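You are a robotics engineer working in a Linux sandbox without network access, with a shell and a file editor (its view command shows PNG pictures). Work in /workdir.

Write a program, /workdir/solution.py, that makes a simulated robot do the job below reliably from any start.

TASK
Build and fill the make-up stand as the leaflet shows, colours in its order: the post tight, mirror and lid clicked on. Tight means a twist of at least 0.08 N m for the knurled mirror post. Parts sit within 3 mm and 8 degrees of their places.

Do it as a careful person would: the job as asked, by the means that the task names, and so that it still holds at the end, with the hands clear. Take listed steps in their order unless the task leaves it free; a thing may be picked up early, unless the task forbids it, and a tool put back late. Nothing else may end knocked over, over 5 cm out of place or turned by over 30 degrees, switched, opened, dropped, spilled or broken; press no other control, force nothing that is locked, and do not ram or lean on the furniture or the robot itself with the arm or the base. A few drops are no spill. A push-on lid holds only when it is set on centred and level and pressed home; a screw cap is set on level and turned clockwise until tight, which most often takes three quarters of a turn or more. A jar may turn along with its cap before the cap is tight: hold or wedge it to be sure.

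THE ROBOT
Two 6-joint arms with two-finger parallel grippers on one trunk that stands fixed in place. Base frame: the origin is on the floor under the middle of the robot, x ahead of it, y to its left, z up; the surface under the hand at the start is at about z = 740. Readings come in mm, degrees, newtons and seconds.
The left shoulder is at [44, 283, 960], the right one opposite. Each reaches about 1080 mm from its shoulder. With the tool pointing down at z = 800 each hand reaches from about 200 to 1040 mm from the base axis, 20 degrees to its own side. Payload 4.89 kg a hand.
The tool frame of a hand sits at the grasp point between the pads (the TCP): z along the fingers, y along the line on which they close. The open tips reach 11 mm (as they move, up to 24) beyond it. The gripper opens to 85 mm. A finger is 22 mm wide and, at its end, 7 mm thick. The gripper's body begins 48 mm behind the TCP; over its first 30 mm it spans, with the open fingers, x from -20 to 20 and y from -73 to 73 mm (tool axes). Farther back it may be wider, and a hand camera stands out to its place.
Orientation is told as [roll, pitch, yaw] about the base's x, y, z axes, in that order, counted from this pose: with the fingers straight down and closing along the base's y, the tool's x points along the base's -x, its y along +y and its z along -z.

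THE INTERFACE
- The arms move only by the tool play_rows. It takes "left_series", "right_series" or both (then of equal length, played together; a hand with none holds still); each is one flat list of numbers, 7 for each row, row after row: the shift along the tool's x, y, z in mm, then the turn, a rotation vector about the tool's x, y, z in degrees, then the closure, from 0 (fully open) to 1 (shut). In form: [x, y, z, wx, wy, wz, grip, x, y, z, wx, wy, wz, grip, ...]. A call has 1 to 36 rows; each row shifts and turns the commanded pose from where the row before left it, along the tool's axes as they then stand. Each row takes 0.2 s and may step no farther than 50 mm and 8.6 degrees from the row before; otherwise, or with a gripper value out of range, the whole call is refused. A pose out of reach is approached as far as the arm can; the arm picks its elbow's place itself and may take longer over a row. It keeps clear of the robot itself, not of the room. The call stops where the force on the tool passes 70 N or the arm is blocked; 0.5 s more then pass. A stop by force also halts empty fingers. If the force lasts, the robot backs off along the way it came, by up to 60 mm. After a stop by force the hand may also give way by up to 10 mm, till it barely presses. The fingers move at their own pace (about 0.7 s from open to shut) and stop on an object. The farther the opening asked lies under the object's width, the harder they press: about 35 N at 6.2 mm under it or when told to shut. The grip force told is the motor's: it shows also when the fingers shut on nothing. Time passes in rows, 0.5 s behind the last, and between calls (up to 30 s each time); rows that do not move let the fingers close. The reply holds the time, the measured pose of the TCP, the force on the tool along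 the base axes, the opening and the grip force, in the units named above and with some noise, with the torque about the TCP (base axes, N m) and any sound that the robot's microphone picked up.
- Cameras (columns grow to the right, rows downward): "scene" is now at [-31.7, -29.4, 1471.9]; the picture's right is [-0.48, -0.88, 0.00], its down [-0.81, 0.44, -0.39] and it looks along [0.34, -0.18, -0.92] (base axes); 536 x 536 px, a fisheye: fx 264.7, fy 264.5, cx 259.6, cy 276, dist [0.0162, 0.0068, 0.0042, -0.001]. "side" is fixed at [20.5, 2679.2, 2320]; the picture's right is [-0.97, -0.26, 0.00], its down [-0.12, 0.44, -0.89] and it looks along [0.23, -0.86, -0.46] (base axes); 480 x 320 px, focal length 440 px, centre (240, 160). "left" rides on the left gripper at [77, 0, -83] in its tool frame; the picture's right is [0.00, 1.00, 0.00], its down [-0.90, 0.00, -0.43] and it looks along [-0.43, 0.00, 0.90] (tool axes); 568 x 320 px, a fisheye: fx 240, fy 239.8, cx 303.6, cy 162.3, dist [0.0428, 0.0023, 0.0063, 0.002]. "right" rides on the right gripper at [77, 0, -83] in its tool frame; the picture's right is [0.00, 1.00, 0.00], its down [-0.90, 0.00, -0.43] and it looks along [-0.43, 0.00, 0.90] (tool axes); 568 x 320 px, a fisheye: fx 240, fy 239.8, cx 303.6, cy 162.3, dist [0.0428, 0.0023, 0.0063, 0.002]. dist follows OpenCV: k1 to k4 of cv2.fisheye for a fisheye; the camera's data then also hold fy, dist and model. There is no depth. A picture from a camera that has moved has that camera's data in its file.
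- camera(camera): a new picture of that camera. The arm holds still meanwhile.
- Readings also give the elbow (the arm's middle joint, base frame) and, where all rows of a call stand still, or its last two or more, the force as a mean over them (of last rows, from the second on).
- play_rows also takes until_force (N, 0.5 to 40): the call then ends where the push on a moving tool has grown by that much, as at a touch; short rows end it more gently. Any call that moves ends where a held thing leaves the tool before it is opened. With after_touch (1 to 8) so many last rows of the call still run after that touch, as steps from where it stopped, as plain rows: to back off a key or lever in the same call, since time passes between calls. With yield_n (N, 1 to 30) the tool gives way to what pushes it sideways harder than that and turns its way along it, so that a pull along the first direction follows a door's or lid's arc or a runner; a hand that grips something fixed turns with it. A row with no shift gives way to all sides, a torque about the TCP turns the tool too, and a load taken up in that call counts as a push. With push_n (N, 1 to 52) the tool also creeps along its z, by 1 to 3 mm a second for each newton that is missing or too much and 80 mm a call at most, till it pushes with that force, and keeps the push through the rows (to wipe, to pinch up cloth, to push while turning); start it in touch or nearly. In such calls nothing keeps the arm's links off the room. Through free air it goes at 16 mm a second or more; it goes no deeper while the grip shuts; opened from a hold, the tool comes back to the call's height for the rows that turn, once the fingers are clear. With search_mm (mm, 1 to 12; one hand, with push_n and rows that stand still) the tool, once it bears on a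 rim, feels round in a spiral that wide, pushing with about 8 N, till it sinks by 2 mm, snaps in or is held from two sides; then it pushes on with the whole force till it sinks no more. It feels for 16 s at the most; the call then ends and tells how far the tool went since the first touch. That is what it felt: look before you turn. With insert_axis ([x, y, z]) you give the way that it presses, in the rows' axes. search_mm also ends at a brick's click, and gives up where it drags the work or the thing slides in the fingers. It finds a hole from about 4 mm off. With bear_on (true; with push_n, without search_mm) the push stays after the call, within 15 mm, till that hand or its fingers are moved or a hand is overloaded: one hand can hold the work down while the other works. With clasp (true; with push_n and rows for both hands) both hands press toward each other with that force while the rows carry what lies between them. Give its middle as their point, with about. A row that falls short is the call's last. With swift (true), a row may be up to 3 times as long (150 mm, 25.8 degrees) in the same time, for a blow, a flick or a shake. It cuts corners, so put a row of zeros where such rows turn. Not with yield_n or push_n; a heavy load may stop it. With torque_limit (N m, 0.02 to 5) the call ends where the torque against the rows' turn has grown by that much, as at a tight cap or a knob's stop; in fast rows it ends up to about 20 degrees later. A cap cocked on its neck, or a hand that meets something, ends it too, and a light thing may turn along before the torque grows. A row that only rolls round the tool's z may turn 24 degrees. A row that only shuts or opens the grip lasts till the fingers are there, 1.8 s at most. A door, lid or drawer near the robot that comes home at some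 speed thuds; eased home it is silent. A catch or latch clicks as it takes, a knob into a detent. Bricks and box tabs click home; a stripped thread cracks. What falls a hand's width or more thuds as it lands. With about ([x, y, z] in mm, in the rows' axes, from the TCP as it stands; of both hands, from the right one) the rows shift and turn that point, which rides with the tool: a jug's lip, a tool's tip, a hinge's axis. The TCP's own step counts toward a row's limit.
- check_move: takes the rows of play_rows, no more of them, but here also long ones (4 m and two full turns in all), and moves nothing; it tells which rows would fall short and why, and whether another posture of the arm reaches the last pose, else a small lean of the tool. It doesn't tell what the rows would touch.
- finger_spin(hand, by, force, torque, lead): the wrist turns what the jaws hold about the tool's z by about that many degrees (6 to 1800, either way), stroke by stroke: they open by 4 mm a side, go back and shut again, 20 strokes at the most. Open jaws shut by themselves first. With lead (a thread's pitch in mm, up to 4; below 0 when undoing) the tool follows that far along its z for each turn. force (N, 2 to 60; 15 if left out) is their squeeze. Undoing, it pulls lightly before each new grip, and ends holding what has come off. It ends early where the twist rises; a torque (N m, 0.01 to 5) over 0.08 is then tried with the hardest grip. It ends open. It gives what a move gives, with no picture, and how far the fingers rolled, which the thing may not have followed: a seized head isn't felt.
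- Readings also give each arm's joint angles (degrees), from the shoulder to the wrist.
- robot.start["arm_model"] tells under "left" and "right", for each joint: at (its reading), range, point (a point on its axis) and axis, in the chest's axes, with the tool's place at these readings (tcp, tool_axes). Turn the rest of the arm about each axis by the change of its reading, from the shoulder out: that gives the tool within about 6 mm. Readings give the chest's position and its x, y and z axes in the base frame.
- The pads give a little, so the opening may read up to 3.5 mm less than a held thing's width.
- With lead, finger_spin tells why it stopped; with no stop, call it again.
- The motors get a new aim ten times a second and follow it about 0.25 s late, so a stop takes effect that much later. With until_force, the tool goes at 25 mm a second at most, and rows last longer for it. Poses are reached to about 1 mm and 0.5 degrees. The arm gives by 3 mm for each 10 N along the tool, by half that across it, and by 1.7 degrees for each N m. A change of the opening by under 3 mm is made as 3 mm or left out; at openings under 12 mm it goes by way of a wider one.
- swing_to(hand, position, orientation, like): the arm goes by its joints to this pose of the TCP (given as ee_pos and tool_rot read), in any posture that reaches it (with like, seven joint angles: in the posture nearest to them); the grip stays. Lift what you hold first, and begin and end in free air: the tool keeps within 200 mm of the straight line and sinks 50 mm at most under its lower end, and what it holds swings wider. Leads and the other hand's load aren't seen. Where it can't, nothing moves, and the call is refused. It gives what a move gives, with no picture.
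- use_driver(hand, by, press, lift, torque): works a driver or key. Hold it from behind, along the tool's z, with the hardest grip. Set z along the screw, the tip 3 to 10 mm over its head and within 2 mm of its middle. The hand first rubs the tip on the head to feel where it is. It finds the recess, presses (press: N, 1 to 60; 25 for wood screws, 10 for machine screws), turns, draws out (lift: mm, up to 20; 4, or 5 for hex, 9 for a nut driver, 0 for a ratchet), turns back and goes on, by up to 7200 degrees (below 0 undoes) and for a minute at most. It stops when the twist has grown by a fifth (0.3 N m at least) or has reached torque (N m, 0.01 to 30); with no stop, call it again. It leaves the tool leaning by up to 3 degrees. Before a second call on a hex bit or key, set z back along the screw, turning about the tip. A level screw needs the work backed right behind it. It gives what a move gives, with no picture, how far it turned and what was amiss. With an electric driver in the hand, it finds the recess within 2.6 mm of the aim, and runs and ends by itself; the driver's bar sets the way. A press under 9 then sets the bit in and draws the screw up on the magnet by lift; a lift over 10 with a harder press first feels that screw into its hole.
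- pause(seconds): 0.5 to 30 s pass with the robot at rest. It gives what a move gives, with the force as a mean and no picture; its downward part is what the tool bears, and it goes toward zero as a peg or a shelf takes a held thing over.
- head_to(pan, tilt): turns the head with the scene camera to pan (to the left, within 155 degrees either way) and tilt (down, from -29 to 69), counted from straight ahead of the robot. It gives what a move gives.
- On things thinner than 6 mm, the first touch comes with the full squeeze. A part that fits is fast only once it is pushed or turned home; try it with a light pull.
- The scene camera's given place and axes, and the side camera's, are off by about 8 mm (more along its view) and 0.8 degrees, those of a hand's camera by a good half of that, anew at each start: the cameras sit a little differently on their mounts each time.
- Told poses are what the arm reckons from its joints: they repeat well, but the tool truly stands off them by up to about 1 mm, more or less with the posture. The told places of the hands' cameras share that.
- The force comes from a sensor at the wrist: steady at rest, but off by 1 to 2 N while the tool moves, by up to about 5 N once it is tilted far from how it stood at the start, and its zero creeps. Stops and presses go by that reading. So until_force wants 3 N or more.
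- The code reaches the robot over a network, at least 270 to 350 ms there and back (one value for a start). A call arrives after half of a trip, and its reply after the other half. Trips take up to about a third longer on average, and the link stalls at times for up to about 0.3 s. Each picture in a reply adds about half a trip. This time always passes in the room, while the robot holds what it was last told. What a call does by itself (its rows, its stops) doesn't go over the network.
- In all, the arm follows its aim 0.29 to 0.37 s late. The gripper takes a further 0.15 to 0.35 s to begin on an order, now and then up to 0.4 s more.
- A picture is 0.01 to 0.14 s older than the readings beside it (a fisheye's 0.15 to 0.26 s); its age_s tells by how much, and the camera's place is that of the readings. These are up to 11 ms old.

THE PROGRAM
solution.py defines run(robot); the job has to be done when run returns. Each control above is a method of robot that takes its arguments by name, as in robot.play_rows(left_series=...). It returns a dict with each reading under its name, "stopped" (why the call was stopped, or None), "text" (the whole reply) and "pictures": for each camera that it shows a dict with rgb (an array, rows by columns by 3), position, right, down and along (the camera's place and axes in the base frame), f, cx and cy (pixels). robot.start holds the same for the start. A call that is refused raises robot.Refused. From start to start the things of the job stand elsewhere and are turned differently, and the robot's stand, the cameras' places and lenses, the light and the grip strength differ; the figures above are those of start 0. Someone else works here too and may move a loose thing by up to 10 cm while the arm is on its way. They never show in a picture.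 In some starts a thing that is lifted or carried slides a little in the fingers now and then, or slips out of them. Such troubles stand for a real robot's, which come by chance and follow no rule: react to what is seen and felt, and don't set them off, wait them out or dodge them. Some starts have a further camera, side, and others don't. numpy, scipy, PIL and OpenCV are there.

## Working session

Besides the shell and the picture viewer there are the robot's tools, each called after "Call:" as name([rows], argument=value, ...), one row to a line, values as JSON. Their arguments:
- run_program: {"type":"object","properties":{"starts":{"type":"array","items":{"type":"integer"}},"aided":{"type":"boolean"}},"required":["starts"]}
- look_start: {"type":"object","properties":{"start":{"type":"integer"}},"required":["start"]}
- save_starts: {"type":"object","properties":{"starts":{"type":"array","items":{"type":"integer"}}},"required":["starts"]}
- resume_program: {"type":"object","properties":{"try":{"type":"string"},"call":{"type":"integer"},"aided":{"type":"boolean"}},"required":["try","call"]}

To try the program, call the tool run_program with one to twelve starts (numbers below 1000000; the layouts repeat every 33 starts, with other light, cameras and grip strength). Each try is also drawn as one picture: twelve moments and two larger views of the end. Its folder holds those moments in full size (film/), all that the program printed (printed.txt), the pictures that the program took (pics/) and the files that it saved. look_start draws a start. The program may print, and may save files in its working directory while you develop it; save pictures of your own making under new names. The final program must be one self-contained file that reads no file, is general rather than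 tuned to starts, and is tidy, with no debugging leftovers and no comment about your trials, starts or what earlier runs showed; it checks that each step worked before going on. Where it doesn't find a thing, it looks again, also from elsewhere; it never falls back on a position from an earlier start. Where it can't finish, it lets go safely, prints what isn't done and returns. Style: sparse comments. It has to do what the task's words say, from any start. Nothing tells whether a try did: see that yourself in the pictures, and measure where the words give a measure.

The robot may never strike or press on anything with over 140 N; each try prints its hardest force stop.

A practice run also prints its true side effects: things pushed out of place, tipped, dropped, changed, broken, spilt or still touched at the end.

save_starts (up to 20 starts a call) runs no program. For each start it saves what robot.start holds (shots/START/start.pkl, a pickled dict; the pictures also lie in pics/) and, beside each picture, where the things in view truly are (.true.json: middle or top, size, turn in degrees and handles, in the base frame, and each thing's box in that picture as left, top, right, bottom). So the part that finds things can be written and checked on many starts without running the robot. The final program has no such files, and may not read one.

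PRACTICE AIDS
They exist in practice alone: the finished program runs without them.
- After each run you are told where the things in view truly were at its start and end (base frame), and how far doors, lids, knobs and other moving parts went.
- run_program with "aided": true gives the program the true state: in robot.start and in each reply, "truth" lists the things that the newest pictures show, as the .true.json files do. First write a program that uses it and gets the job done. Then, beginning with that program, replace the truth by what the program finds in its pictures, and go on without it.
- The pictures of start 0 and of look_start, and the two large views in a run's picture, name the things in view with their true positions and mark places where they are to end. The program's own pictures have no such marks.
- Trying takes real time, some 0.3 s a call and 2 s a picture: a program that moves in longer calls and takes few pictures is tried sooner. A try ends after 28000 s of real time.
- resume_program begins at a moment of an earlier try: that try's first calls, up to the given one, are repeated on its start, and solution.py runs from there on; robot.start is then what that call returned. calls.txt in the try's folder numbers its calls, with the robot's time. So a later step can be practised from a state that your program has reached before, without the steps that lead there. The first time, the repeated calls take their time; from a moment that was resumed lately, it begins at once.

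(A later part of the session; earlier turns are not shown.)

```bash
cd /workdir; cat src/d_arm.py src/e_plan.py | head -c 29500
```

```text
# ---------------------------------------------------------------- arms

LIMITS = np.array([(-170, 170), (-95, 112), (2, 164), (-66, 273), (16, 135), (-171, 171)])
SAG = 16  # room kept under a carried thing, which may slide down in the fingers


def tool_pose(position, yaw=0.0, pitch=0.0):
    return pose(position, rot(yaw * Z) @ rot(pitch * Y) @ DOWN)


def backwards(tools):
    """The way on which a hand comes and goes: as near to straight up as the pads allow."""
    return unit(Z - tools[..., :3, 1] * tools[..., 2, 1, None])


@functools.cache
def hand_points(width):
    """Points on the gripper, each with the radius that it stands for."""
    shape, tip = hand_shape(width), tip_reach(width)
    fine, coarse = shape.skin(4)[0], shape.skin(14)[0]
    fine, coarse = fine[fine[:, 2] > tip - 25], coarse[coarse[:, 2] <= tip - 25]
    return np.vstack([fine, coarse]), np.r_[np.zeros(len(fine)), np.minimum((tip - 25 - coarse[:, 2]) / 6 + 1, 7)]


class Arm:
    def __init__(self, robot, side, world):
        self.robot, self.side, self.world, self.reading = robot, side, world, robot.start
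        self.shoulder = np.array([60, 420 * SIDES[side], 960])
        self.flange = np.array([-X, -SIDES[side] * Z, -SIDES[side] * Y])
        self.aim, self.opening, self.mount = self.at, min(85.0, self.width), np.eye(4)
        self.rest = tool_pose((450, 520 * SIDES[side], 1050))
        self.held = self.grasp = self.other = self.upset = None
        self.heard, self.barred = "", []

    @property
    def at(self):
        turn = Rotation.from_euler("xyz", self.reading[self.side + "_tool_rot"], degrees=True)
        return pose(self.reading[self.side + "_ee_pos"], turn.as_matrix() @ DOWN)

    @property
    def width(self):
        return float(np.clip(self.reading[self.side + "_width"], 0, 85))

    @property
    def hand(self):
        return Thing("hand", hand_shape(round(self.width)), self.at)

    @property
    def force(self):
        return np.array(self.reading[self.side + "_force"])

    def posture(self, tools):
        """Joint angles, the reach to spare, and points along the wrist and forearm."""
        s, wrist = SIDES[self.side], tools[:, :3, 3] - 242 * tools[:, :3, 2] - self.shoulder
        heading = np.arctan2(wrist[:, 1], wrist[:, 0]) + s * np.arcsin(np.minimum(134 / norm(wrist[:, :2]), 1))
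        plane = rot(np.degrees(heading)[:, None] * Z)
        local = np.swapaxes(plane, 1, 2) @ tools[:, :3, :3] @ self.flange
        lean, roll = np.arctan2(s * local[:, 0, 1], s * local[:, 2, 1]), np.arctan2(s * local[:, 1, 0], -s * local[:, 1, 2])
        out, across = plane[:, :, 0], plane[:, :, 1]
        knuckle = wrist - 100 * (np.cos(lean)[:, None] * out - np.sin(lean)[:, None] * Z)
        x, z = (knuckle * out).sum(1), knuckle[:, 2]
        bend = np.arccos(np.clip((x * x + z * z - 425 ** 2 - 392 ** 2) / (2 * 425 * 392), -1, 1))
        lift = np.arctan2(x, z) - np.arctan2(392 * np.sin(bend), 425 + 392 * np.cos(bend))
        joints = np.degrees(np.c_[heading, lift, bend, lift + bend - lean, np.arccos(np.clip(local[:, 1, 1], -1, 1)), roll])
        end, elbow = x[:, None] * out + z[:, None] * Z, 425 * (np.sin(lift)[:, None] * out + np.cos(lift)[:, None] * Z)
        links = [wrist + 70 * tools[:, :3, 2], wrist, knuckle, knuckle + 30 * s * -across, (knuckle + end) / 2]
        links += [end + share * (elbow - end) for share in (0, 0.2, 0.4, 0.7)]
        spare = np.where(((joints > LIMITS[:, 0]) & (joints < LIMITS[:, 1])).all(1), 817 - np.hypot(x, z), -99)
        return joints, spare, np.stack(links, 1) + self.shoulder

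    def spare(self, tools):
        return self.posture(tools.reshape(-1, 4, 4))[1].reshape(tools.shape[:-2])

    def body(self, tools, width):
        points, radii = hand_points(round(width))
        links = self.posture(tools)[2]
        return np.hstack([apply(tools, points), links]), np.r_[radii, np.full(links.shape[1], 62.0)]

    def room(self, tools, width, things, **options):
        flat = tools.reshape(-1, 4, 4)
        rooms = [clearance(*self.body(flat[i:i + 200], width), things, **options) for i in range(0, len(flat), 200)]
        return np.concatenate(rooms or [[]]).reshape(tools.shape[:-2])

    def obstacles(self, *without):
        return self.world.scene(self.held, *without) + self.world.fixtures + [self.other.hand]

    def call(self, control, **arguments):
        try:
            self.reading = getattr(self.robot, control)(**arguments)
        except self.robot.Refused as refusal:
            self.aim = self.at
            raise Trouble(f"{control} was refused: {refusal}") from None
        if self.reading["stopped"] or control == "finger_spin" or "push_n" in arguments:
            self.aim = self.at
        self.heard += "".join(line for line in self.reading["text"].splitlines() if line.startswith("heard"))
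        if self.reading["stopped"] or "heard" in self.reading["text"] or control == "finger_spin" or "push_n" in arguments: log("  ", self.side, self.reading["time_s"], self.at[:3, 3], self.force, self.width, [l[:400] for l in self.reading["text"].split("\n") if not l.startswith(("left", "right", "chest", "head ", "time_s", "truth")) and "as much as was asked" not in l])  #D
        if self.held:
            self.held.at = self.at @ inv(self.grasp)
            if "left the tool" in (self.reading["stopped"] or "") or self.width < 1.5:
                thing, self.held = self.held, None
                self.world.lose(thing)
                raise Trouble(f"the {thing.name} slipped out of the fingers")
        return self.reading["stopped"]

    def play(self, tools, **options):
        """Runs through the poses, a row each, and tells whether it was stopped. Shifts count in whole tenths."""
        tools = through(self.aim, tools, 48, 8.3)
        for i in range(0, len(tools), 36):
            start, rows = self.aim, []
            for tool in tools[i:i + 36]:
                step = inv(self.aim) @ tool
                shift, turn = step[:3, 3].round(1), turn_of(step[:3, :3]).round(2)
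                self.aim = self.aim @ pose(shift, rot(turn))
                rows += [*shift.tolist(), *turn.tolist(), 1 - self.opening / 85]
            line, straight = unit((self.aim - start)[:3, 3]), np.allclose(start[:3, :3], self.aim[:3, :3], atol=0.01)
            axes, stopped = self.aim[:3, :3], self.call("play_rows", **{self.side + "_series": rows}, **options)
            if stopped:
                if straight and "row's line" in stopped:
                    self.aim = pose(start[:3, 3] + line * (line @ (self.at - start)[:3, 3]), axes)
                return True
        return False

    def go(self, tool, step=40, turn_step=8, **options):
        return self.play(between(self.aim, tool, step, turn_step), **options)

    def settle(self, tool):
        """Goes to a pose nearby, and makes up for what the hand falls short of it."""
        for target in range(3):
            miss = (tool - self.at)[:3, 3]
            log("  settle", miss, turn_of(tool[:3, :3] @ self.at[:3, :3].T))  #D
            if target and norm(miss * (1, 1, 0.6)) < 0.5 or self.go(
                    shifted(self.aim, 0.7 * miss) if target else tool, step=2, until_force=7):
                return

    def follow(self, tools, wary=0):
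        """Runs through poses in free air; so near to the last one, it goes slowly and stops at a touch."""
        def miss():
            return norm((self.at - tools[-1])[:3, 3])
        tools = np.concatenate([tools, tools[-1:]])
        near = norm((tools - tools[-1])[:, :3, 3]) < wary
        fast, slow = np.split(tools, [np.argmax(near) if wary else len(tools)])
        stopped = len(fast) and self.play(fast) or len(slow) and self.play(slow, until_force=10)
        if not stopped and miss() > 1.6:
            stopped = self.play(tools[[-1, -1]])
        if not stopped and 1.6 < miss() < 15:
            log("  resync", (self.at - tools[-1])[:3, 3])  #D
            self.aim = self.at
            stopped = self.go(tools[-1], step=3)
        if stopped or miss() > 4 or norm(turn_of(self.at[:3, :3].T @ tools[-1][:3, :3])) > 2.5:
            log("short", self.side, tools[-1][:3, 3], self.at[:3, 3], self.reading["stopped"], self.reading["text"][-300:])  #D
            self.aim = self.at
            if stopped:
                self.upset = self.at[:3, 3]
                raise Trouble(f"the {self.side} hand met something")
            raise NoWay(f"the {self.side} arm fell short")

    def back_off(self, distance):
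        self.follow(between(self.aim, self.within_reach(shifted(self.aim, distance * backwards(self.aim))), 8, 8))

    def grip(self, opening):
        self.opening = float(np.clip(opening, 0, 85))
        self.play(self.aim[None].copy())

    def release(self, opening):
        self.held = None
        self.grip(opening)

    def path_room(self, tools):
        room = self.room(tools, max(self.width, self.opening), self.obstacles())
        if self.held:
            points = apply(tools @ inv(self.grasp), self.held.shape.skin(5)[0])
            sag = np.clip(norm((tools - self.aim)[:, :2, 3]) - 3, 0, SAG)
            points = np.hstack([points, points - sag[:, None, None] * Z])
            room = np.minimum(room, clearance(points, np.zeros(points.shape[1]), self.obstacles()))
        return room

    def sweep(self, start, end):
        """Poses from start to end in which the wrist's joints turn evenly, drawn in where they would be out of reach."""
        ends = self.posture(np.array([start, end]))[0]
        count = max(len(between(start, end, 25 if self.held else 45, 5.5)), int(np.abs(np.diff(ends[:, 4:], axis=0)).max() / 7) + 1)
        share = np.arange(1, count + 1)[:, None] / count
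        heading, lift, bend, pitch, tilt, roll = (ends[0] + share * (ends[1] - ends[0])).T[..., None]
        wrist = rot((lift + bend - pitch) * Y) @ rot(SIDES[self.side] * tilt * X) @ rot(roll * Y) @ self.flange.T
        for _ in range(3):
            tools = self.within_reach(pose(start[:3, 3] + share * (end - start)[:3, 3], rot(heading * Z) @ wrist))
            heading = self.posture(tools)[0][:, :1]
        return np.concatenate([tools[:-1], end[None]])

    def route(self, target):
        """The lowest clear way to a pose: up, across and down."""
        start = self.aim
        ends = self.path_room(np.array([start, target]))
        for margin, rise in itertools.product((12, 4), (None, 0, 15, 30, 50, 75, 100, 140, 190)):
            corners = np.array([start, target])
            if rise is not None:
                corners = self.within_reach(shifted(corners, (corners[:, 2, 3].max() + rise - corners[:, 2, 3, None]) * Z))
            up, down = (between(a, b, 22, 8)[:None if norm((a - b)[:3, 3]) > 0.1 else 0]
                        for a, b in ((start, corners[0]), (corners[1], target)))
            tools = np.concatenate([up, self.sweep(*corners), down])
            if self.spare(tools[1:]).min(initial=9) > 1:
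                dense = through(start, tools, 14, 8)
                need = np.min([np.full(len(dense), margin)] + [
                    room - 1.5 + 0.3 * np.maximum(norm((dense - end)[:, :2, 3]) - 5, 0)
                    for room, end in zip(ends, (start, target))], 0)
                if (self.path_room(dense) >= need).all():
                    return tools
        raise NoWay(f"the {self.side} arm finds no clear way")

    def within_reach(self, tools):
        inward = unit((self.shoulder - tools[..., :3, 3]) * (1, 1, 0))
        options = shifted(tools[..., None, :, :], np.arange(0, 160, 4)[:, None] * inward[..., None, :])
        return shifted(tools, 4 * np.argmax(self.spare(options) > 3, -1)[..., None] * inward)

    def move(self, target):
        if not self.other.held:
            self.other.park()
        try:
            self.follow(self.route(target), 110 * (target[2, 3] < TABLE + 175))
        except Trouble:
            self.barred.append(target)
            raise

    def park(self):
        if norm((self.aim - self.rest)[:3, 3]) > 20:
            self.follow(self.route(self.rest))

    def look(self):
        self.play(self.aim[None].copy())
        reply = self.robot.camera(camera=self.side)
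        view = View(reply["pictures"][self.side], self.mount, self.at, self.width)
        keep(view, self, reply.get("truth"))  #D
        return view


# ---------------------------------------------------------------- planning

ENTER_GAP, NARROW_GAP, LEAVE_GAP, STEEPEST = 14, 8, 7, 77
Grasp = collections.namedtuple("Grasp", "tool width cost opening")
Plan = collections.namedtuple("Plan", "cost arm grasp")
MEETING = np.array([680, 0, 990])
AROUND = pose(axes=rot(np.arange(0, 360, 15)[:, None] * Z))


def grasps(width, points, pitches, bites, closings=(Y,), approach=-Z, cost=0.0):
    """The finger tips pass a point by the bite, the tool pitched about the line on which they close."""
    return [Grasp(pose(point, np.c_[np.cross(closing, approach), closing, approach] @ rot(pitch * Y))
                  @ pose((0, 0, bite - tip_reach(width))), width, cost + (max(bites) - bite) / 8, min(width + ENTER_GAP, 85))
            for point, closing, bite in itertools.product(points, closings, bites)
            for pitch in sorted({*pitches, *(-p for p in pitches if p < 180)})]


def divider_grasps(*places):
    return [grasp for x, cost in places for grasp in grasps(4, [(x, 0, 23), (-x, 0, 23)], (0, 15, 30), (9, 4), cost=cost)
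            + grasps(30, [(x, 0, 15), (-x, 0, 15)], (0, 20), (5, 1), (Z, -Z), Y, 2)]


def corner_grasps(x):
    return (grasps(4, [(x, 0, 21), (-x, 0, 21)], (60, 90), (7, 3), cost=3)
            + grasps(4, [(x, 0, 9), (-x, 0, 9)], range(60, 181, 30), (7, 3), cost=3))


def end_to_end(length):
    return grasps(length, [(0, 0, length / 2)], (0,), (7, 1), (Z,), Y, 3)


PITCHES, LOW_PITCHES = range(0, 136, 15), range(45, 181, 15)
GRASPS = {
    "base": grasps(7, [(x, FRAME_Y + y, 25) for x in COLUMNS for y in (-37.5, 37.5)], (0, 20, 40), (9, 3), (Y, -Y))
    + grasps(7, [(x, y, 25) for x in (-73.5, 73.5) for y in ROWS.values()], (0, 20, 40), (9, 3), (X, -X), cost=0.5),
    "rack": grasps(11, [at[:3, 3] + 3 * Z for name, at in RACK_PLACES.items() if "short" in name], (0,), (1.5,), (Y, -Y)),
    "long divider": grasps(4, [(0, 0, 18)], (0, 15, 30), (9, 6)) + divider_grasps((18, 1), (54, 8)) + corner_grasps(60),
    "short divider": divider_grasps((18, 1)) + corner_grasps(24)
    + grasps(73, [(0, 0, 15)], range(30, 181, 30), (5, 1), (X,), cost=3),
    "post": grasps(17, [(0, 0, 42)], (0, 15, 30, 49, 60, 75, 98, 120), (10, 6, 3, 1))
    + grasps(32, [(0, 0, 6)], LOW_PITCHES, (8, 3), cost=3) + end_to_end(73),
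    "mirror": grasps(12, [(0, 0, 88)], (0, 15, 30, 45), (9,)) + grasps(12, [(0, 0, 62)], range(30, 136, 15), (-17, -27), cost=3)
    + grasps(18, [(0, 0, 6)], (0, 20), (7, 4), (X, -X), Y, 2),
    "cup": grasps(48, [(0, 0, 66)], PITCHES, (10,)) + grasps(48, [(0, 0, 20)], LOW_PITCHES, (10, 3), cost=2),
    "pot": grasps(48, [(0, 0, 36)], PITCHES, (10,)) + grasps(48, [(0, 0, 18)], LOW_PITCHES, (10, 3), cost=2) + end_to_end(55),
    "lid": grasps(18, [(0, 0, 19)], range(0, 91, 15), (6, 3, 1)) + grasps(48, [(0, 0, 7.5)], range(0, 181, 15), (5,), cost=2),
    "polish": grasps(16, [(0, 0, 56)], PITCHES, (10, 6, 3)) + grasps(28, [(0, 0, 17)], LOW_PITCHES, (8, 2), cost=3) + end_to_end(72),
    "lipstick": grasps(21, [(0, 0, 52)], PITCHES, (10, 5, 1)) + grasps(21, [(0, 0, 19)], LOW_PITCHES, (8, 1), cost=3)
    + end_to_end(71)}


@functools.cache
def grasps_of(thing):
    """The listed grasps that keep clear of the thing itself, also with the fingers less open for tight places."""
    listed = next(GRASPS[name] for name in GRASPS if thing.name.endswith(name))
    listed = listed + [grasp._replace(cost=grasp.cost + 5, opening=grasp.width + NARROW_GAP) for grasp in listed]

    def clear(grasp):
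        points, radii = hand_points(round(grasp.opening))
        return (thing.shape.distance(apply(grasp.tool, points)) - radii).min() > 0.9
    return list(filter(clear, listed))


def turns_of(thing):
    """The turns that leave a thing looking the same."""
    return AROUND[::{"base": 24, "rack": 24, "divider": 12, "mirror": 12}.get(kind(thing), 1)]


class Seat:
    """A place for a thing, on the table or on an anchor.

    The thing meets the anchor's rim at the height of the entry and, once it is in, bears at the height of the catch."""

    def __init__(self, offset, anchor=None, entry=0, catch=0):
        self.offset, self.anchor, self.entry, self.catch = offset, anchor, entry, catch

    @property
    def at(self):
        return self.anchor.at @ self.offset if self.anchor else self.offset


def effort(arm, tools, steepest=STEEPEST):
    """A rating of tool poses by tilt, reach and twist of the wrist; infinite where the arm can't work."""
    flat = tools.reshape(-1, 4, 4)
    joints, spare, _ = arm.posture(flat)
    spare = np.minimum(spare, arm.spare(shifted(flat, 45 * Z)))
    tilt, wrist = angle(flat[:, :3, 2], -Z), np.abs(joints[:, 5])
    cost = tilt / 15 + np.maximum(tilt - 50, 0) / 5 + np.maximum(30 - spare, 0) / 15 + wrist / 300 + np.maximum(wrist - 140, 0) / 10
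    failures = sum((norm((flat - tool)[:, :2, 3]) < 30) & (np.abs(flat - tool)[:, :3, :3].max((1, 2)) < 0.2) for tool in arm.barred)
    return np.where((spare > 5) & (tilt < steepest) & (failures < 3), cost + 5 * failures, np.inf).reshape(tools.shape[:-2])


def hold_costs(arm, thing, at, grasp, steepest=None):
    """A rating of taking a thing at a pose or, with a limit to the tool's tilt, of leaving it there; one for each turn."""
    tools, others = at @ turns_of(thing) @ grasp.tool, arm.world.scene(thing) + arm.world.fixtures
    costs, opening = effort(arm, tools, steepest or STEEPEST), grasp.width + LEAVE_GAP if steepest else grasp.opening
    for rise, width in ((0, grasp.width), (0, opening), (15, opening), (40, opening)):
        open_to = np.flatnonzero(costs < np.inf)
        room = arm.room(shifted(tools, rise * backwards(tools))[open_to], width, others, table_factor=3)
        costs[open_to] += np.where(room > 0.4, 2 / np.clip(room, 0.4, 12), np.inf)
    return costs


def plan(arms, thing, start, goal, steepest=STEEPEST):
    """The best way for one arm to take a thing from one pose to another, or None."""
    turns, listed, options = turns_of(thing), grasps_of(thing), []
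    tools = turns @ np.array([grasp.tool for grasp in listed])[:, None]
    for arm in arms:
        bounds = effort(arm, start @ tools).min(1) + effort(arm, goal @ tools, steepest).min(1)
        options += [(bound + grasp.cost + 1, arm, grasp) for bound, grasp in zip(bounds, listed)]
    best = Plan(np.inf, None, None)
    for bound, arm, grasp in sorted(options, key=lambda option: option[0]):
        if bound >= best.cost:
            break
        taking = hold_costs(arm, thing, start, grasp)
        if taking.min() < best.cost:
            cost = grasp.cost + taking.min() + hold_costs(arm, thing, goal, grasp, steepest).min()
            if cost < best.cost:
                best = Plan(cost, arm, grasp._replace(tool=turns[taking.argmin()] @ grasp.tool))
    return best if best.arm else None


def holds(arm, thing, at, steepest=None):
    """All ways in which an arm can hold a thing at a pose, the best first."""
    options = []
    for grasp in grasps_of(thing):
        costs = hold_costs(arm, thing, at, grasp, steepest) + grasp.cost
        options += [Plan(costs[i], arm, grasp._replace(tool=turns_of(thing)[i] @ grasp.tool))
                    for i in np.argsort(costs)[:2] if costs[i] < np.inf]
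    return sorted(options, key=lambda option: option.cost)


def plan_handover(giver, thing, goal, steepest):
    """How one arm takes a thing, where it holds it out, and how the other takes it over for the goal."""
    taker, turns, best = giver.other, turns_of(thing), (np.inf,)
    rolls = rot(np.array([(0, 0, yaw) for yaw in (0, -25, 25)]))[:, None] @ rot(np.arange(0, 360, 20)[:, None] * Y)
    for give, take in itertools.product(holds(giver, thing, thing.at)[:12], holds(taker, thing, goal, steepest)[:30]):
        if give.cost + take.cost + 6 > best[0]:
            continue
        first, seconds = give.grasp.tool, turns[::1 + (len(turns) > 2)] @ take.grasp.tool
        points, radii = hand_points(round(take.grasp.opening))
        shape = hand_shape(round(give.grasp.opening))
        for second in seconds[angle(seconds[:, :3, 2], first[:3, 2]) > 55]:
            room = (shape.distance(apply(inv(first) @ second, points)) - radii).min()
            if room < 3:
                continue
            apart = unit(first[:3, 2] - second[:3, 2]) * -SIDES[giver.side]
            aside = unit(np.cross(apart, (0.3, 0.5, 0.8)))
            axes = rolls.reshape(-1, 3, 3) @ np.array([aside, apart, np.cross(aside, apart)])
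            meetings = pose(MEETING - axes @ thing.shape.centre, axes)
            costs = give.cost + take.cost + 12 / min(room, 20) + sum(
                effort(arm, meetings @ tool, 110) / 3 for arm, tool in ((giver, first), (taker, second)))
            if costs.min() < best[0]:
                best = costs.min(), give, meetings[costs.argmin()], take._replace(grasp=take.grasp._replace(tool=second))
    return best[1:]


def footprint_gaps(thing, poses, points):
    """How far the points lie from the outline of a thing at each of the poses."""
    local = apply(inv(poses), points)[..., :2] - thing.shape.centre[:2]
    return norm(np.maximum(np.abs(local) - (thing.shape.high - thing.shape.low)[:2] / 2, 0))


def top_of(thing):
    return apply(thing.at, thing.shape.skin(12)[0])[:, 2].max()


def low_points(thing):
    points = apply(thing.at, thing.shape.skin(12)[0])
    return points[points[:, 2] < TABLE + 130]


def free_spots(world, thing, arms, keep_out=()):
    """Places on the table at which a thing can stand for one of the arms, the best first."""
    spots = np.stack(np.meshgrid(np.arange(560, 1000, 20), np.arange(-560, 561, 20), TABLE), -1).reshape(-1, 3)
    radius = (thing.shape.high - thing.shape.low)[:2].max() / 2
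    taken = np.vstack([low_points(other) for other in [*world.scene(thing), *world.fixtures, *keep_out]])
    room = np.minimum(cKDTree(taken[:, :2]).query(spots[:, :2])[0], world.table.margin(spots)) - radius
    tools = np.stack([tool_pose(spots + 50 * Z, yaw, pitch) for yaw in (-45, 0, 45) for pitch in (0, -25)])
    costs = np.min([effort(arm, tools).min(0) for arm in arms], 0) + norm(spots - thing.centre) / 150
    costs += np.where(room > 12, 90 / np.clip(room, 12, 60), np.inf)
    while costs.min() < np.inf:
        spot = spots[costs.argmin()]
        costs[norm(spots - spot) < 50] = np.inf
        yield spot


def resting(thing, spot, yaw, tilt):
    axes = rot(yaw * Z) @ rot(tilt * X)
    lowest = (thing.shape.skin(1.5)[0] @ axes[2]).min()
    return pose(spot - axes @ thing.shape.centre * (1, 1, 0) - lowest * Z, axes)


def best_site(world, arms, carrier, needs):
    """Where to slide the base or the rack so that the arms can work on it, and what stands in the way.

    Each need is a set of tool poses on the carrier and, for each arm, the price of serving it with that arm."""
    changes = np.stack(np.meshgrid(np.arange(-240, 61, 15), np.arange(-240, 241, 15),
                                   np.arange(-60, 61, 15) * (carrier is world.base)), -1).reshape(-1, 3)
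    changes = np.unique(changes, axis=0)
    prices = norm(changes) / 12 + 6 * changes.any(1)
    others = [*world.scene(*world.group(carrier)), *world.fixtures]
    points = [low_points(other) for other in others]
    gaps_now = [footprint_gaps(carrier, carrier.at, part).min(initial=99) for part in points]
    tools, firsts = np.concatenate([need[0] for need in needs]), np.cumsum([0] + [len(need[0]) for need in needs[:-1]])
    best = np.inf, None, []
    for i in np.argsort(prices):
        if prices[i] >= best[0]:
            break
        site = pose(carrier.at[:3, 3] + (*changes[i, :2], 0), rot(changes[i, 2] * Z) @ carrier.at[:3, :3])
        cost = prices[i] + np.min([np.minimum.reduceat(effort(arm, site @ tools), firsts) + [need[1][arm] for need in needs]
                                   for arm in arms], 0).sum()
        if cost < best[0]:
            way = between(carrier.at, site, 10, 4)
            blockers = [other for other, part, gap in zip(others, points, gaps_now)
                        if footprint_gaps(carrier, way, part).min(initial=99) < min(gap - 0.1, 10)]
            cost += sum(np.inf if other in (world.base, world.rack, *world.carrier, *world.fixtures) else 7 for other in blockers)
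            if cost < best[0] and (not changes[i].any() or world.table.margin(apply(site, carrier.shape.skin(60)[0])).min() > 5
                                   and plan(arms, carrier, carrier.at, site)):
                best = cost, site, blockers
    log("site", carrier.name, round(best[0], 1), None if best[1] is None else ((best[1] - carrier.at)[:2, 3], round(yaw_of(best[1] @ inv(carrier.at)))), [b.name for b in best[2]])  #D
    if best[1] is None:
        raise Trouble(f"there is no place within reach for the {carrier.name}")
    return best[1:]
```

```bash
cd /workdir; cat src/d_arm.py src/e_plan.py | tail -c +29501; cat src/g_job.py
```

```text
# ---------------------------------------------------------------- the job

class Job(Worker):
    def __init__(self, robot):
        super().__init__(robot)
        self.seats, self.rack_home, self.arranged, self.misses = {}, None, False, 0

    def take_stock(self):
        """Finds everything, reads the leaflet and measures the cameras."""
        world, views = self.world, self.survey()
        world.table = Table(views)
        for carrier in world.base, world.rack:
            if world.locate(carrier, views) < FOUND:
                self.find(carrier)
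            world.calibrate(views, (8, 5, 3, 2))
        for thing in world.things.values():
            if thing.at is None and world.locate(thing, views) < FOUND:
                thing.at = None
        world.calibrate(views, (4, 3, 2))
        log("table", world.table.__dict__)  #D
        orders = world.read_leaflet(views)
        for thing in world.things.values():
            if thing.at is None:
                self.find(thing)
        for arm in self.arms[::-1]:
            self.calibrate(arm)
        self.lay_out(orders)

    def lay_out(self, orders):
        """The parts' places, in the order of the leaflet's steps."""
        things, base = self.world.things, self.world.base
        seats = {"long divider": Seat(standing(0, FRAME_Y, 0, PLATE), base, FRAME_DEPTH)}
        for name, x in zip(("first", "second", "third"), (0, -36, 36)):
            seats[name + " short divider"] = Seat(standing(x, FRAME_Y, 90, PLATE), base, 30)
        seats["post"] = Seat(standing(0, STUD_Y, 0, PLATE), base, 10, 4)
        seats["mirror"] = Seat(standing(0, STUD_Y, 0, PLATE + 62.5), base, 13, 3)
        seats["cup"] = Seat(standing(-108, RING_Y, 0, PLATE), base, 6)
        seats["pot"] = Seat(standing(108, RING_Y, 0, PLATE), base, 6)
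        seats["lid"] = Seat(standing(0, 0, 0, 50), things["pot"], 5, 1.5)
        for row, y in ROWS.items():
            for hue, x in zip(orders[row], COLUMNS):
                seats[f"{hue} {row}"] = Seat(standing(x, y, 0, PLATE), base, 30)
        self.seats = {things[name]: seat for name, seat in seats.items()}

    @staticmethod
    def steepest(thing):
        return 5 if kind(thing) == "post" else 35

    def fittings(self):
        """For each part and grasp, the tool poses on the base that put it in among the parts before it."""
        base, fittings = self.world.base, {}
        stand = [Thing(base.name, base.shape, standing(0, 0))]
        for thing, seat in self.seats.items():
            at, fittings[thing] = stand[0 if seat.anchor is base else -1].at @ seat.offset, []
            for grasp in grasps_of(thing):
                if angle(grasp.tool[:3, 2], -Z) < self.steepest(thing) and grasp.cost < 1.2:
                    tools = at @ turns_of(thing) @ grasp.tool
                    points, radii = hand_points(round(grasp.width + LEAVE_GAP))
                    clear = clearance(apply(tools, points), radii, stand) > 1.5
                    fittings[thing].append((grasp, inv(stand[0].at) @ tools[clear]))
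            stand.append(Thing(thing.name, thing.shape, at))
        return fittings

    def fitters(self, thing):
        """The arms that can reach a part's place."""
        tools = self.world.base.at @ np.concatenate([tools for _, tools in self.fittings[thing]])
        return [arm for arm in self.arms if effort(arm, tools).min() < np.inf]

    def make_room(self, carrier, needs):
        for _ in range(6):
            site, blockers = best_site(self.world, self.arms, carrier, needs)
            if np.allclose(site, carrier.at):
                return
            way = [Thing(carrier.name, carrier.shape, at) for at in between(carrier.at, site, 30, 10)]
            for blocker in blockers:
                if not self.restage(blocker, self.arms, keep_out=way):
                    raise Trouble(f"the {blocker.name} can't be moved out of the way")
            self.slide(carrier, site)

    def arrange(self):
        """Slides the rack and the base, where that is needed, to where the arms can work on them."""
        world, arms, parts = self.world, self.arms, self.undone()
        if self.holder():
            self.put_down(self.holder())
        for part in parts:
            if part.at is None:
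                self.recover(part)
        racked = [thing for thing in parts if world.carrier.get(thing) is world.rack]
        if racked:
            before = world.rack.at
            self.make_room(world.rack, [(inv(world.rack.at) @ thing.at @ np.concatenate(
                [turns_of(thing) @ grasp.tool for grasp, _ in self.fittings[thing]]), dict.fromkeys(arms, 0)) for thing in racked])
            if self.rack_home is None and not np.allclose(before, world.rack.at):
                self.rack_home = before
        needs = []
        for thing in parts:
            ways = {arm: [tools for grasp, tools in self.fittings[thing]
                          if hold_costs(arm, thing, thing.at, grasp).min() < np.inf] for arm in arms}
            if thing in racked and any(ways.values()):
                taker = max(arms, key=lambda arm: len(ways[arm]))
                needs.append((np.concatenate(ways[taker]), {taker: 0, taker.other: np.inf}))
            else:
                needs.append((np.concatenate([tools for _, tools in self.fittings[thing]]),
                              {arm: 0 if ways[arm] else 3 for arm in arms}))
        self.make_room(world.base, needs)
        self.arranged = True

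    def stagings(self, thing, users, keep_out, tilts):
        yaws = {0: (0,)} if is_round(thing) else {}
        for spot, tilt in itertools.product(itertools.islice(free_spots(self.world, thing, users, keep_out), 6), tilts):
            for yaw in yaws.get(tilt, range(0, 360 if tilt else 180, 45)):
                yield resting(thing, spot, yaw, tilt)

    def lay_downs(self, thing, keep_out=()):
        """Poses in the open at which to let go of a thing: upright, any way up, and just over the table."""
        users, rests = self.fitters(thing) or self.arms, RESTS[kind(thing)]
        for tilts, rise in ((0,), 0), (rests, 0), (rests, 5):
            yield from (shifted(at, rise * Z) for at in self.stagings(thing, users, keep_out, tilts))

    def put_down(self, arm, keep_out=()):
        """Frees a hand by setting what it holds on the table, and sees how that has come to rest."""
        thing = arm.held
        for at in self.lay_downs(thing, keep_out):
            with contextlib.suppress(NoWay):
                self.place(arm, Seat(at))
            if not arm.held:
                return self.find(thing, [at])
        raise Trouble(f"there is no place to put the {thing.name} down")

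    def takings(self, thing):
        return sorted((way for arm in self.arms for way in holds(arm, thing, thing.at)), key=lambda way: way.cost)

    def restage(self, thing, users, goal=None, keep_out=()):
        """Moves a thing to where, and turns it to how, one of the users can take it on to the goal; tells if it could."""
        def onward(at):
            return goal is None or plan(users, thing, at, goal, self.steepest(thing))

        def carry(at):
            way = plan(self.arms, thing, thing.at, at)
            if way:
                self.pick(thing, way)
                self.place(way.arm, Seat(at))
            return way

        takings = self.takings(thing)
        if not takings:
            return False
        upright = list(itertools.islice(filter(onward, self.stagings(thing, users, keep_out, (0,))), 4))
        if any(map(carry, upright)):
            return True
        if upright and is_round(thing) and kind(thing) != "lid":
            for at in self.stagings(thing, users, keep_out, (max(RESTS[kind(thing)][:2]),)):
                if plan(self.arms, thing, at, upright[0]) and carry(at):
                    return True
        for at, giver in itertools.product([goal][:goal is not None] + upright[:1], self.arms):
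            handover = plan_handover(giver, thing, at, self.steepest(thing))
            if handover:
                self.hand_over(thing, *handover)
                if at is not goal:
                    self.place(giver.other, Seat(at))
                return True
        for way in takings[:6]:
            if any(hold_costs(way.arm, thing, at, way.grasp, STEEPEST).min() < np.inf for at in self.lay_downs(thing, keep_out)):
                self.pick(thing, way)
                self.put_down(way.arm, keep_out)
                return True
        return False

    def crowd(self, thing, at, distance):
        """The parts that could be taken away from round a pose of a thing, the nearest first."""
        points, undone = apply(at, thing.shape.skin(12)[0]), self.undone()
        gaps = {other: other.distance(points).min() for other in self.seats if other is not thing and other.at is not None
                and (other in undone or kind(other) in ("cup", "polish", "lipstick"))}
        return [other for other in sorted(gaps, key=gaps.get) if gaps[other] < distance]

    def clear_around(self, thing):
        """Moves other parts away till the hand has room to take a part and to put it in its place."""
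        goal, earlier = self.seats[thing].at, list(self.seats)[:list(self.seats).index(thing)]
        keep_out = [Thing("spot", Shape(rod("table", 90, (0, 1))), standing(*at[:2, 3])) for at in (thing.at, goal)]
        if self.takings(thing):
            others = [other for other in self.crowd(thing, goal, 90) if other not in earlier]
            if any(self.restage(other, self.arms, keep_out=keep_out) for other in others):
                return
        else:
            crowd = self.crowd(thing, thing.at, 90)[:4]
            for count in range(1, len(crowd) + 1):
                with self.world.without(crowd[:count]):
                    helps = self.takings(thing)
                if helps and all(self.restage(other, self.arms, keep_out=keep_out) for other in crowd[:count]) and (
                        self.restage(thing, self.arms, keep_out=keep_out)):
                    return
        self.find(thing)
        raise Trouble(f"the {thing.name} can't be taken")

    def undone(self):
        return [thing for thing in self.seats if self.world.carrier.get(thing) is not self.world.base]

    def in_place(self, thing):
        goal = self.seats[thing].at
        return norm((thing.centre - apply(goal, thing.shape.centre)) * (1, 1, 0.7)) < 2.6 and mismatch(thing, thing.at, goal)[1] < 6

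    def sits(self, thing, views):
        """Whether the pictures show a part in its place."""
        world, start, ideas = self.world, thing.at, []
        for rise in (0, 8, 16) if kind(thing) == "divider" else (0,):
            thing.at = shifted(start, rise * Z)
            ideas.append((world.refine(thing, views, SETTLED, (4, 3, 2)) - rise / 200, thing.at))
        edges, thing.at = max(ideas, key=lambda idea: idea[0])
        world.check_ends(thing, views)
        log("  seated", thing.name, round(edges, 2), round(world.colour_score(thing, views), 2), apply(inv(self.seats[thing].at) @ thing.at, thing.shape.centre) - thing.shape.centre, round(mismatch(thing, thing.at, self.seats[thing].at)[1], 1))  #D
        return edges + world.colour_score(thing, views) / 2 > 0.1 and self.in_place(thing)

    def approve(self, thing, views=()):
        """Counts a part as done if it is seen in its place, from all round if need be."""
        world, at = self.world, thing.at
        world.carrier[thing] = world.base
        if not (views and self.sits(thing, views)):
            thing.at = at
            views = self.look_round(thing.centre, 880) or views
            if not (views and world.refine(world.base, views) > FOUND and self.sits(thing, views)):
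                self.find(thing, [thing.at])
                if not self.in_place(thing):
                    return
                world.carrier[thing] = world.base
        if kind(thing) in ("divider", "post", "mirror"):
            thing.at = min(self.seats[thing].at @ turns_of(thing), key=lambda at: np.abs(at - thing.at).sum())

    def recover(self, thing):
        """Finds a part that has fallen. One that has dropped neatly into its place may stay there."""
        seat = self.seats[thing]
        self.find(thing, [at for at in (thing.taken_from, seat.at) if at is not None])
        if thing is self.undone()[0] and not seat.catch and self.in_place(thing):
            self.approve(thing)

    def advance(self, thing):
        """Takes one step towards having a part in its place."""
        world, seat, arm = self.world, self.seats[thing], self.holder()
        if arm and (arm.held is not thing or self.misses >= (1 if kind(thing) == "divider" else 2)):
            self.misses = 0
            return self.put_down(arm)
        for part in self.undone():
            if part.at is None:
                return self.recover(part)
        if not arm:
            if any(self.restage(other, self.arms) for other in self.crowd(thing, seat.at, 2)):
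                return
            way = plan(self.arms, thing, thing.at, seat.at, self.steepest(thing))
            if not way:
                return self.prepare(thing)
            self.pick(thing, way)
            arm, self.misses = way.arm, 0
        try:
            self.place(arm, seat, self.steepest(thing))
        except NoWay:
            return self.put_down(arm) if arm.held else None
        view = arm.look()
        self.track(view, world.base)
        self.approve(thing, [] if kind(thing) == "divider" else [view])

    def prepare(self, thing):
        """Does something about a part that no arm can take straight to its place."""
        racked, goal = self.world.carrier.get(thing) is self.world.rack, self.seats[thing]
        if racked or not self.fitters(thing):
            self.arrange()
            if plan(self.arms, thing, thing.at, goal.at, self.steepest(thing)):
                return
        if racked or not self.restage(thing, self.fitters(thing), goal.at):
            self.clear_around(thing)

    def persist(self, step, finished):
        """Repeats a step, whatever goes wrong in it, till it is finished."""
        for arm in self.arms:
            arm.barred = []
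        troubles = collections.Counter()
        for _ in range(30):
            if finished():
                return
            try:
                for arm in self.arms:
                    if arm.upset is not None:
                        self.reassess(arm)
                step()
            except Trouble as trouble:
                log("TROUBLE", trouble)  #D
                self.misses += not isinstance(trouble, Moved)
                self.withdraw()
                troubles[str(trouble)] += 1
                if troubles[str(trouble)] >= trouble.patience:
                    raise
        raise Trouble("a step keeps failing")

    def withdraw(self):
        for arm in self.arms:
            if arm.aim[2, 3] < TABLE + 200:
                with contextlib.suppress(Trouble):
                    arm.back_off(30)

    def inspect(self):
        """Looks the whole stand over once more."""
        world, base = self.world, self.world.base
        views = self.look_round(apply(base.at, (0, FRAME_Y, 0)), 900)
        world.refine(base, views)
        for thing in self.seats:
            if kind(thing) not in ("divider", "post"):
                self.approve(thing, views)

    def build(self):
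        world = self.world
        self.persist(self.take_stock, lambda: self.seats)
        self.persist(self.arrange, lambda: self.arranged)
        for _ in range(3):
            for part in self.seats:
                self.persist(lambda: self.advance(self.undone()[0]), lambda: part not in self.undone())
            self.inspect()
            if not self.undone():
                break
        if self.rack_home is not None:
            self.persist(lambda: self.slide(world.rack, self.rack_home),
                         lambda: mismatch(world.rack, world.rack.at, self.rack_home)[0] < 15)

    def leave(self):
        """Sets down whatever is still held and takes the hands away."""
        for arm in self.arms:
            with contextlib.suppress(Trouble):
                if arm.held:
                    self.put_down(arm)
            with contextlib.suppress(Trouble):
                if arm.held:
                    arm.go(shifted(arm.aim, -250 * Z), step=4, until_force=4)
                    arm.release(arm.width + LEAVE_GAP)
                    arm.back_off(60)
                arm.park()


def run(robot):
    job = Job(robot)
    try:
        job.build()
    except Trouble as trouble:
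        print("Stopped:", trouble)
    finally:
        job.leave()
    if job.undone() or not job.seats:
        print("Not done:", ", ".join(thing.name for thing in job.undone()) or "the whole stand")
```

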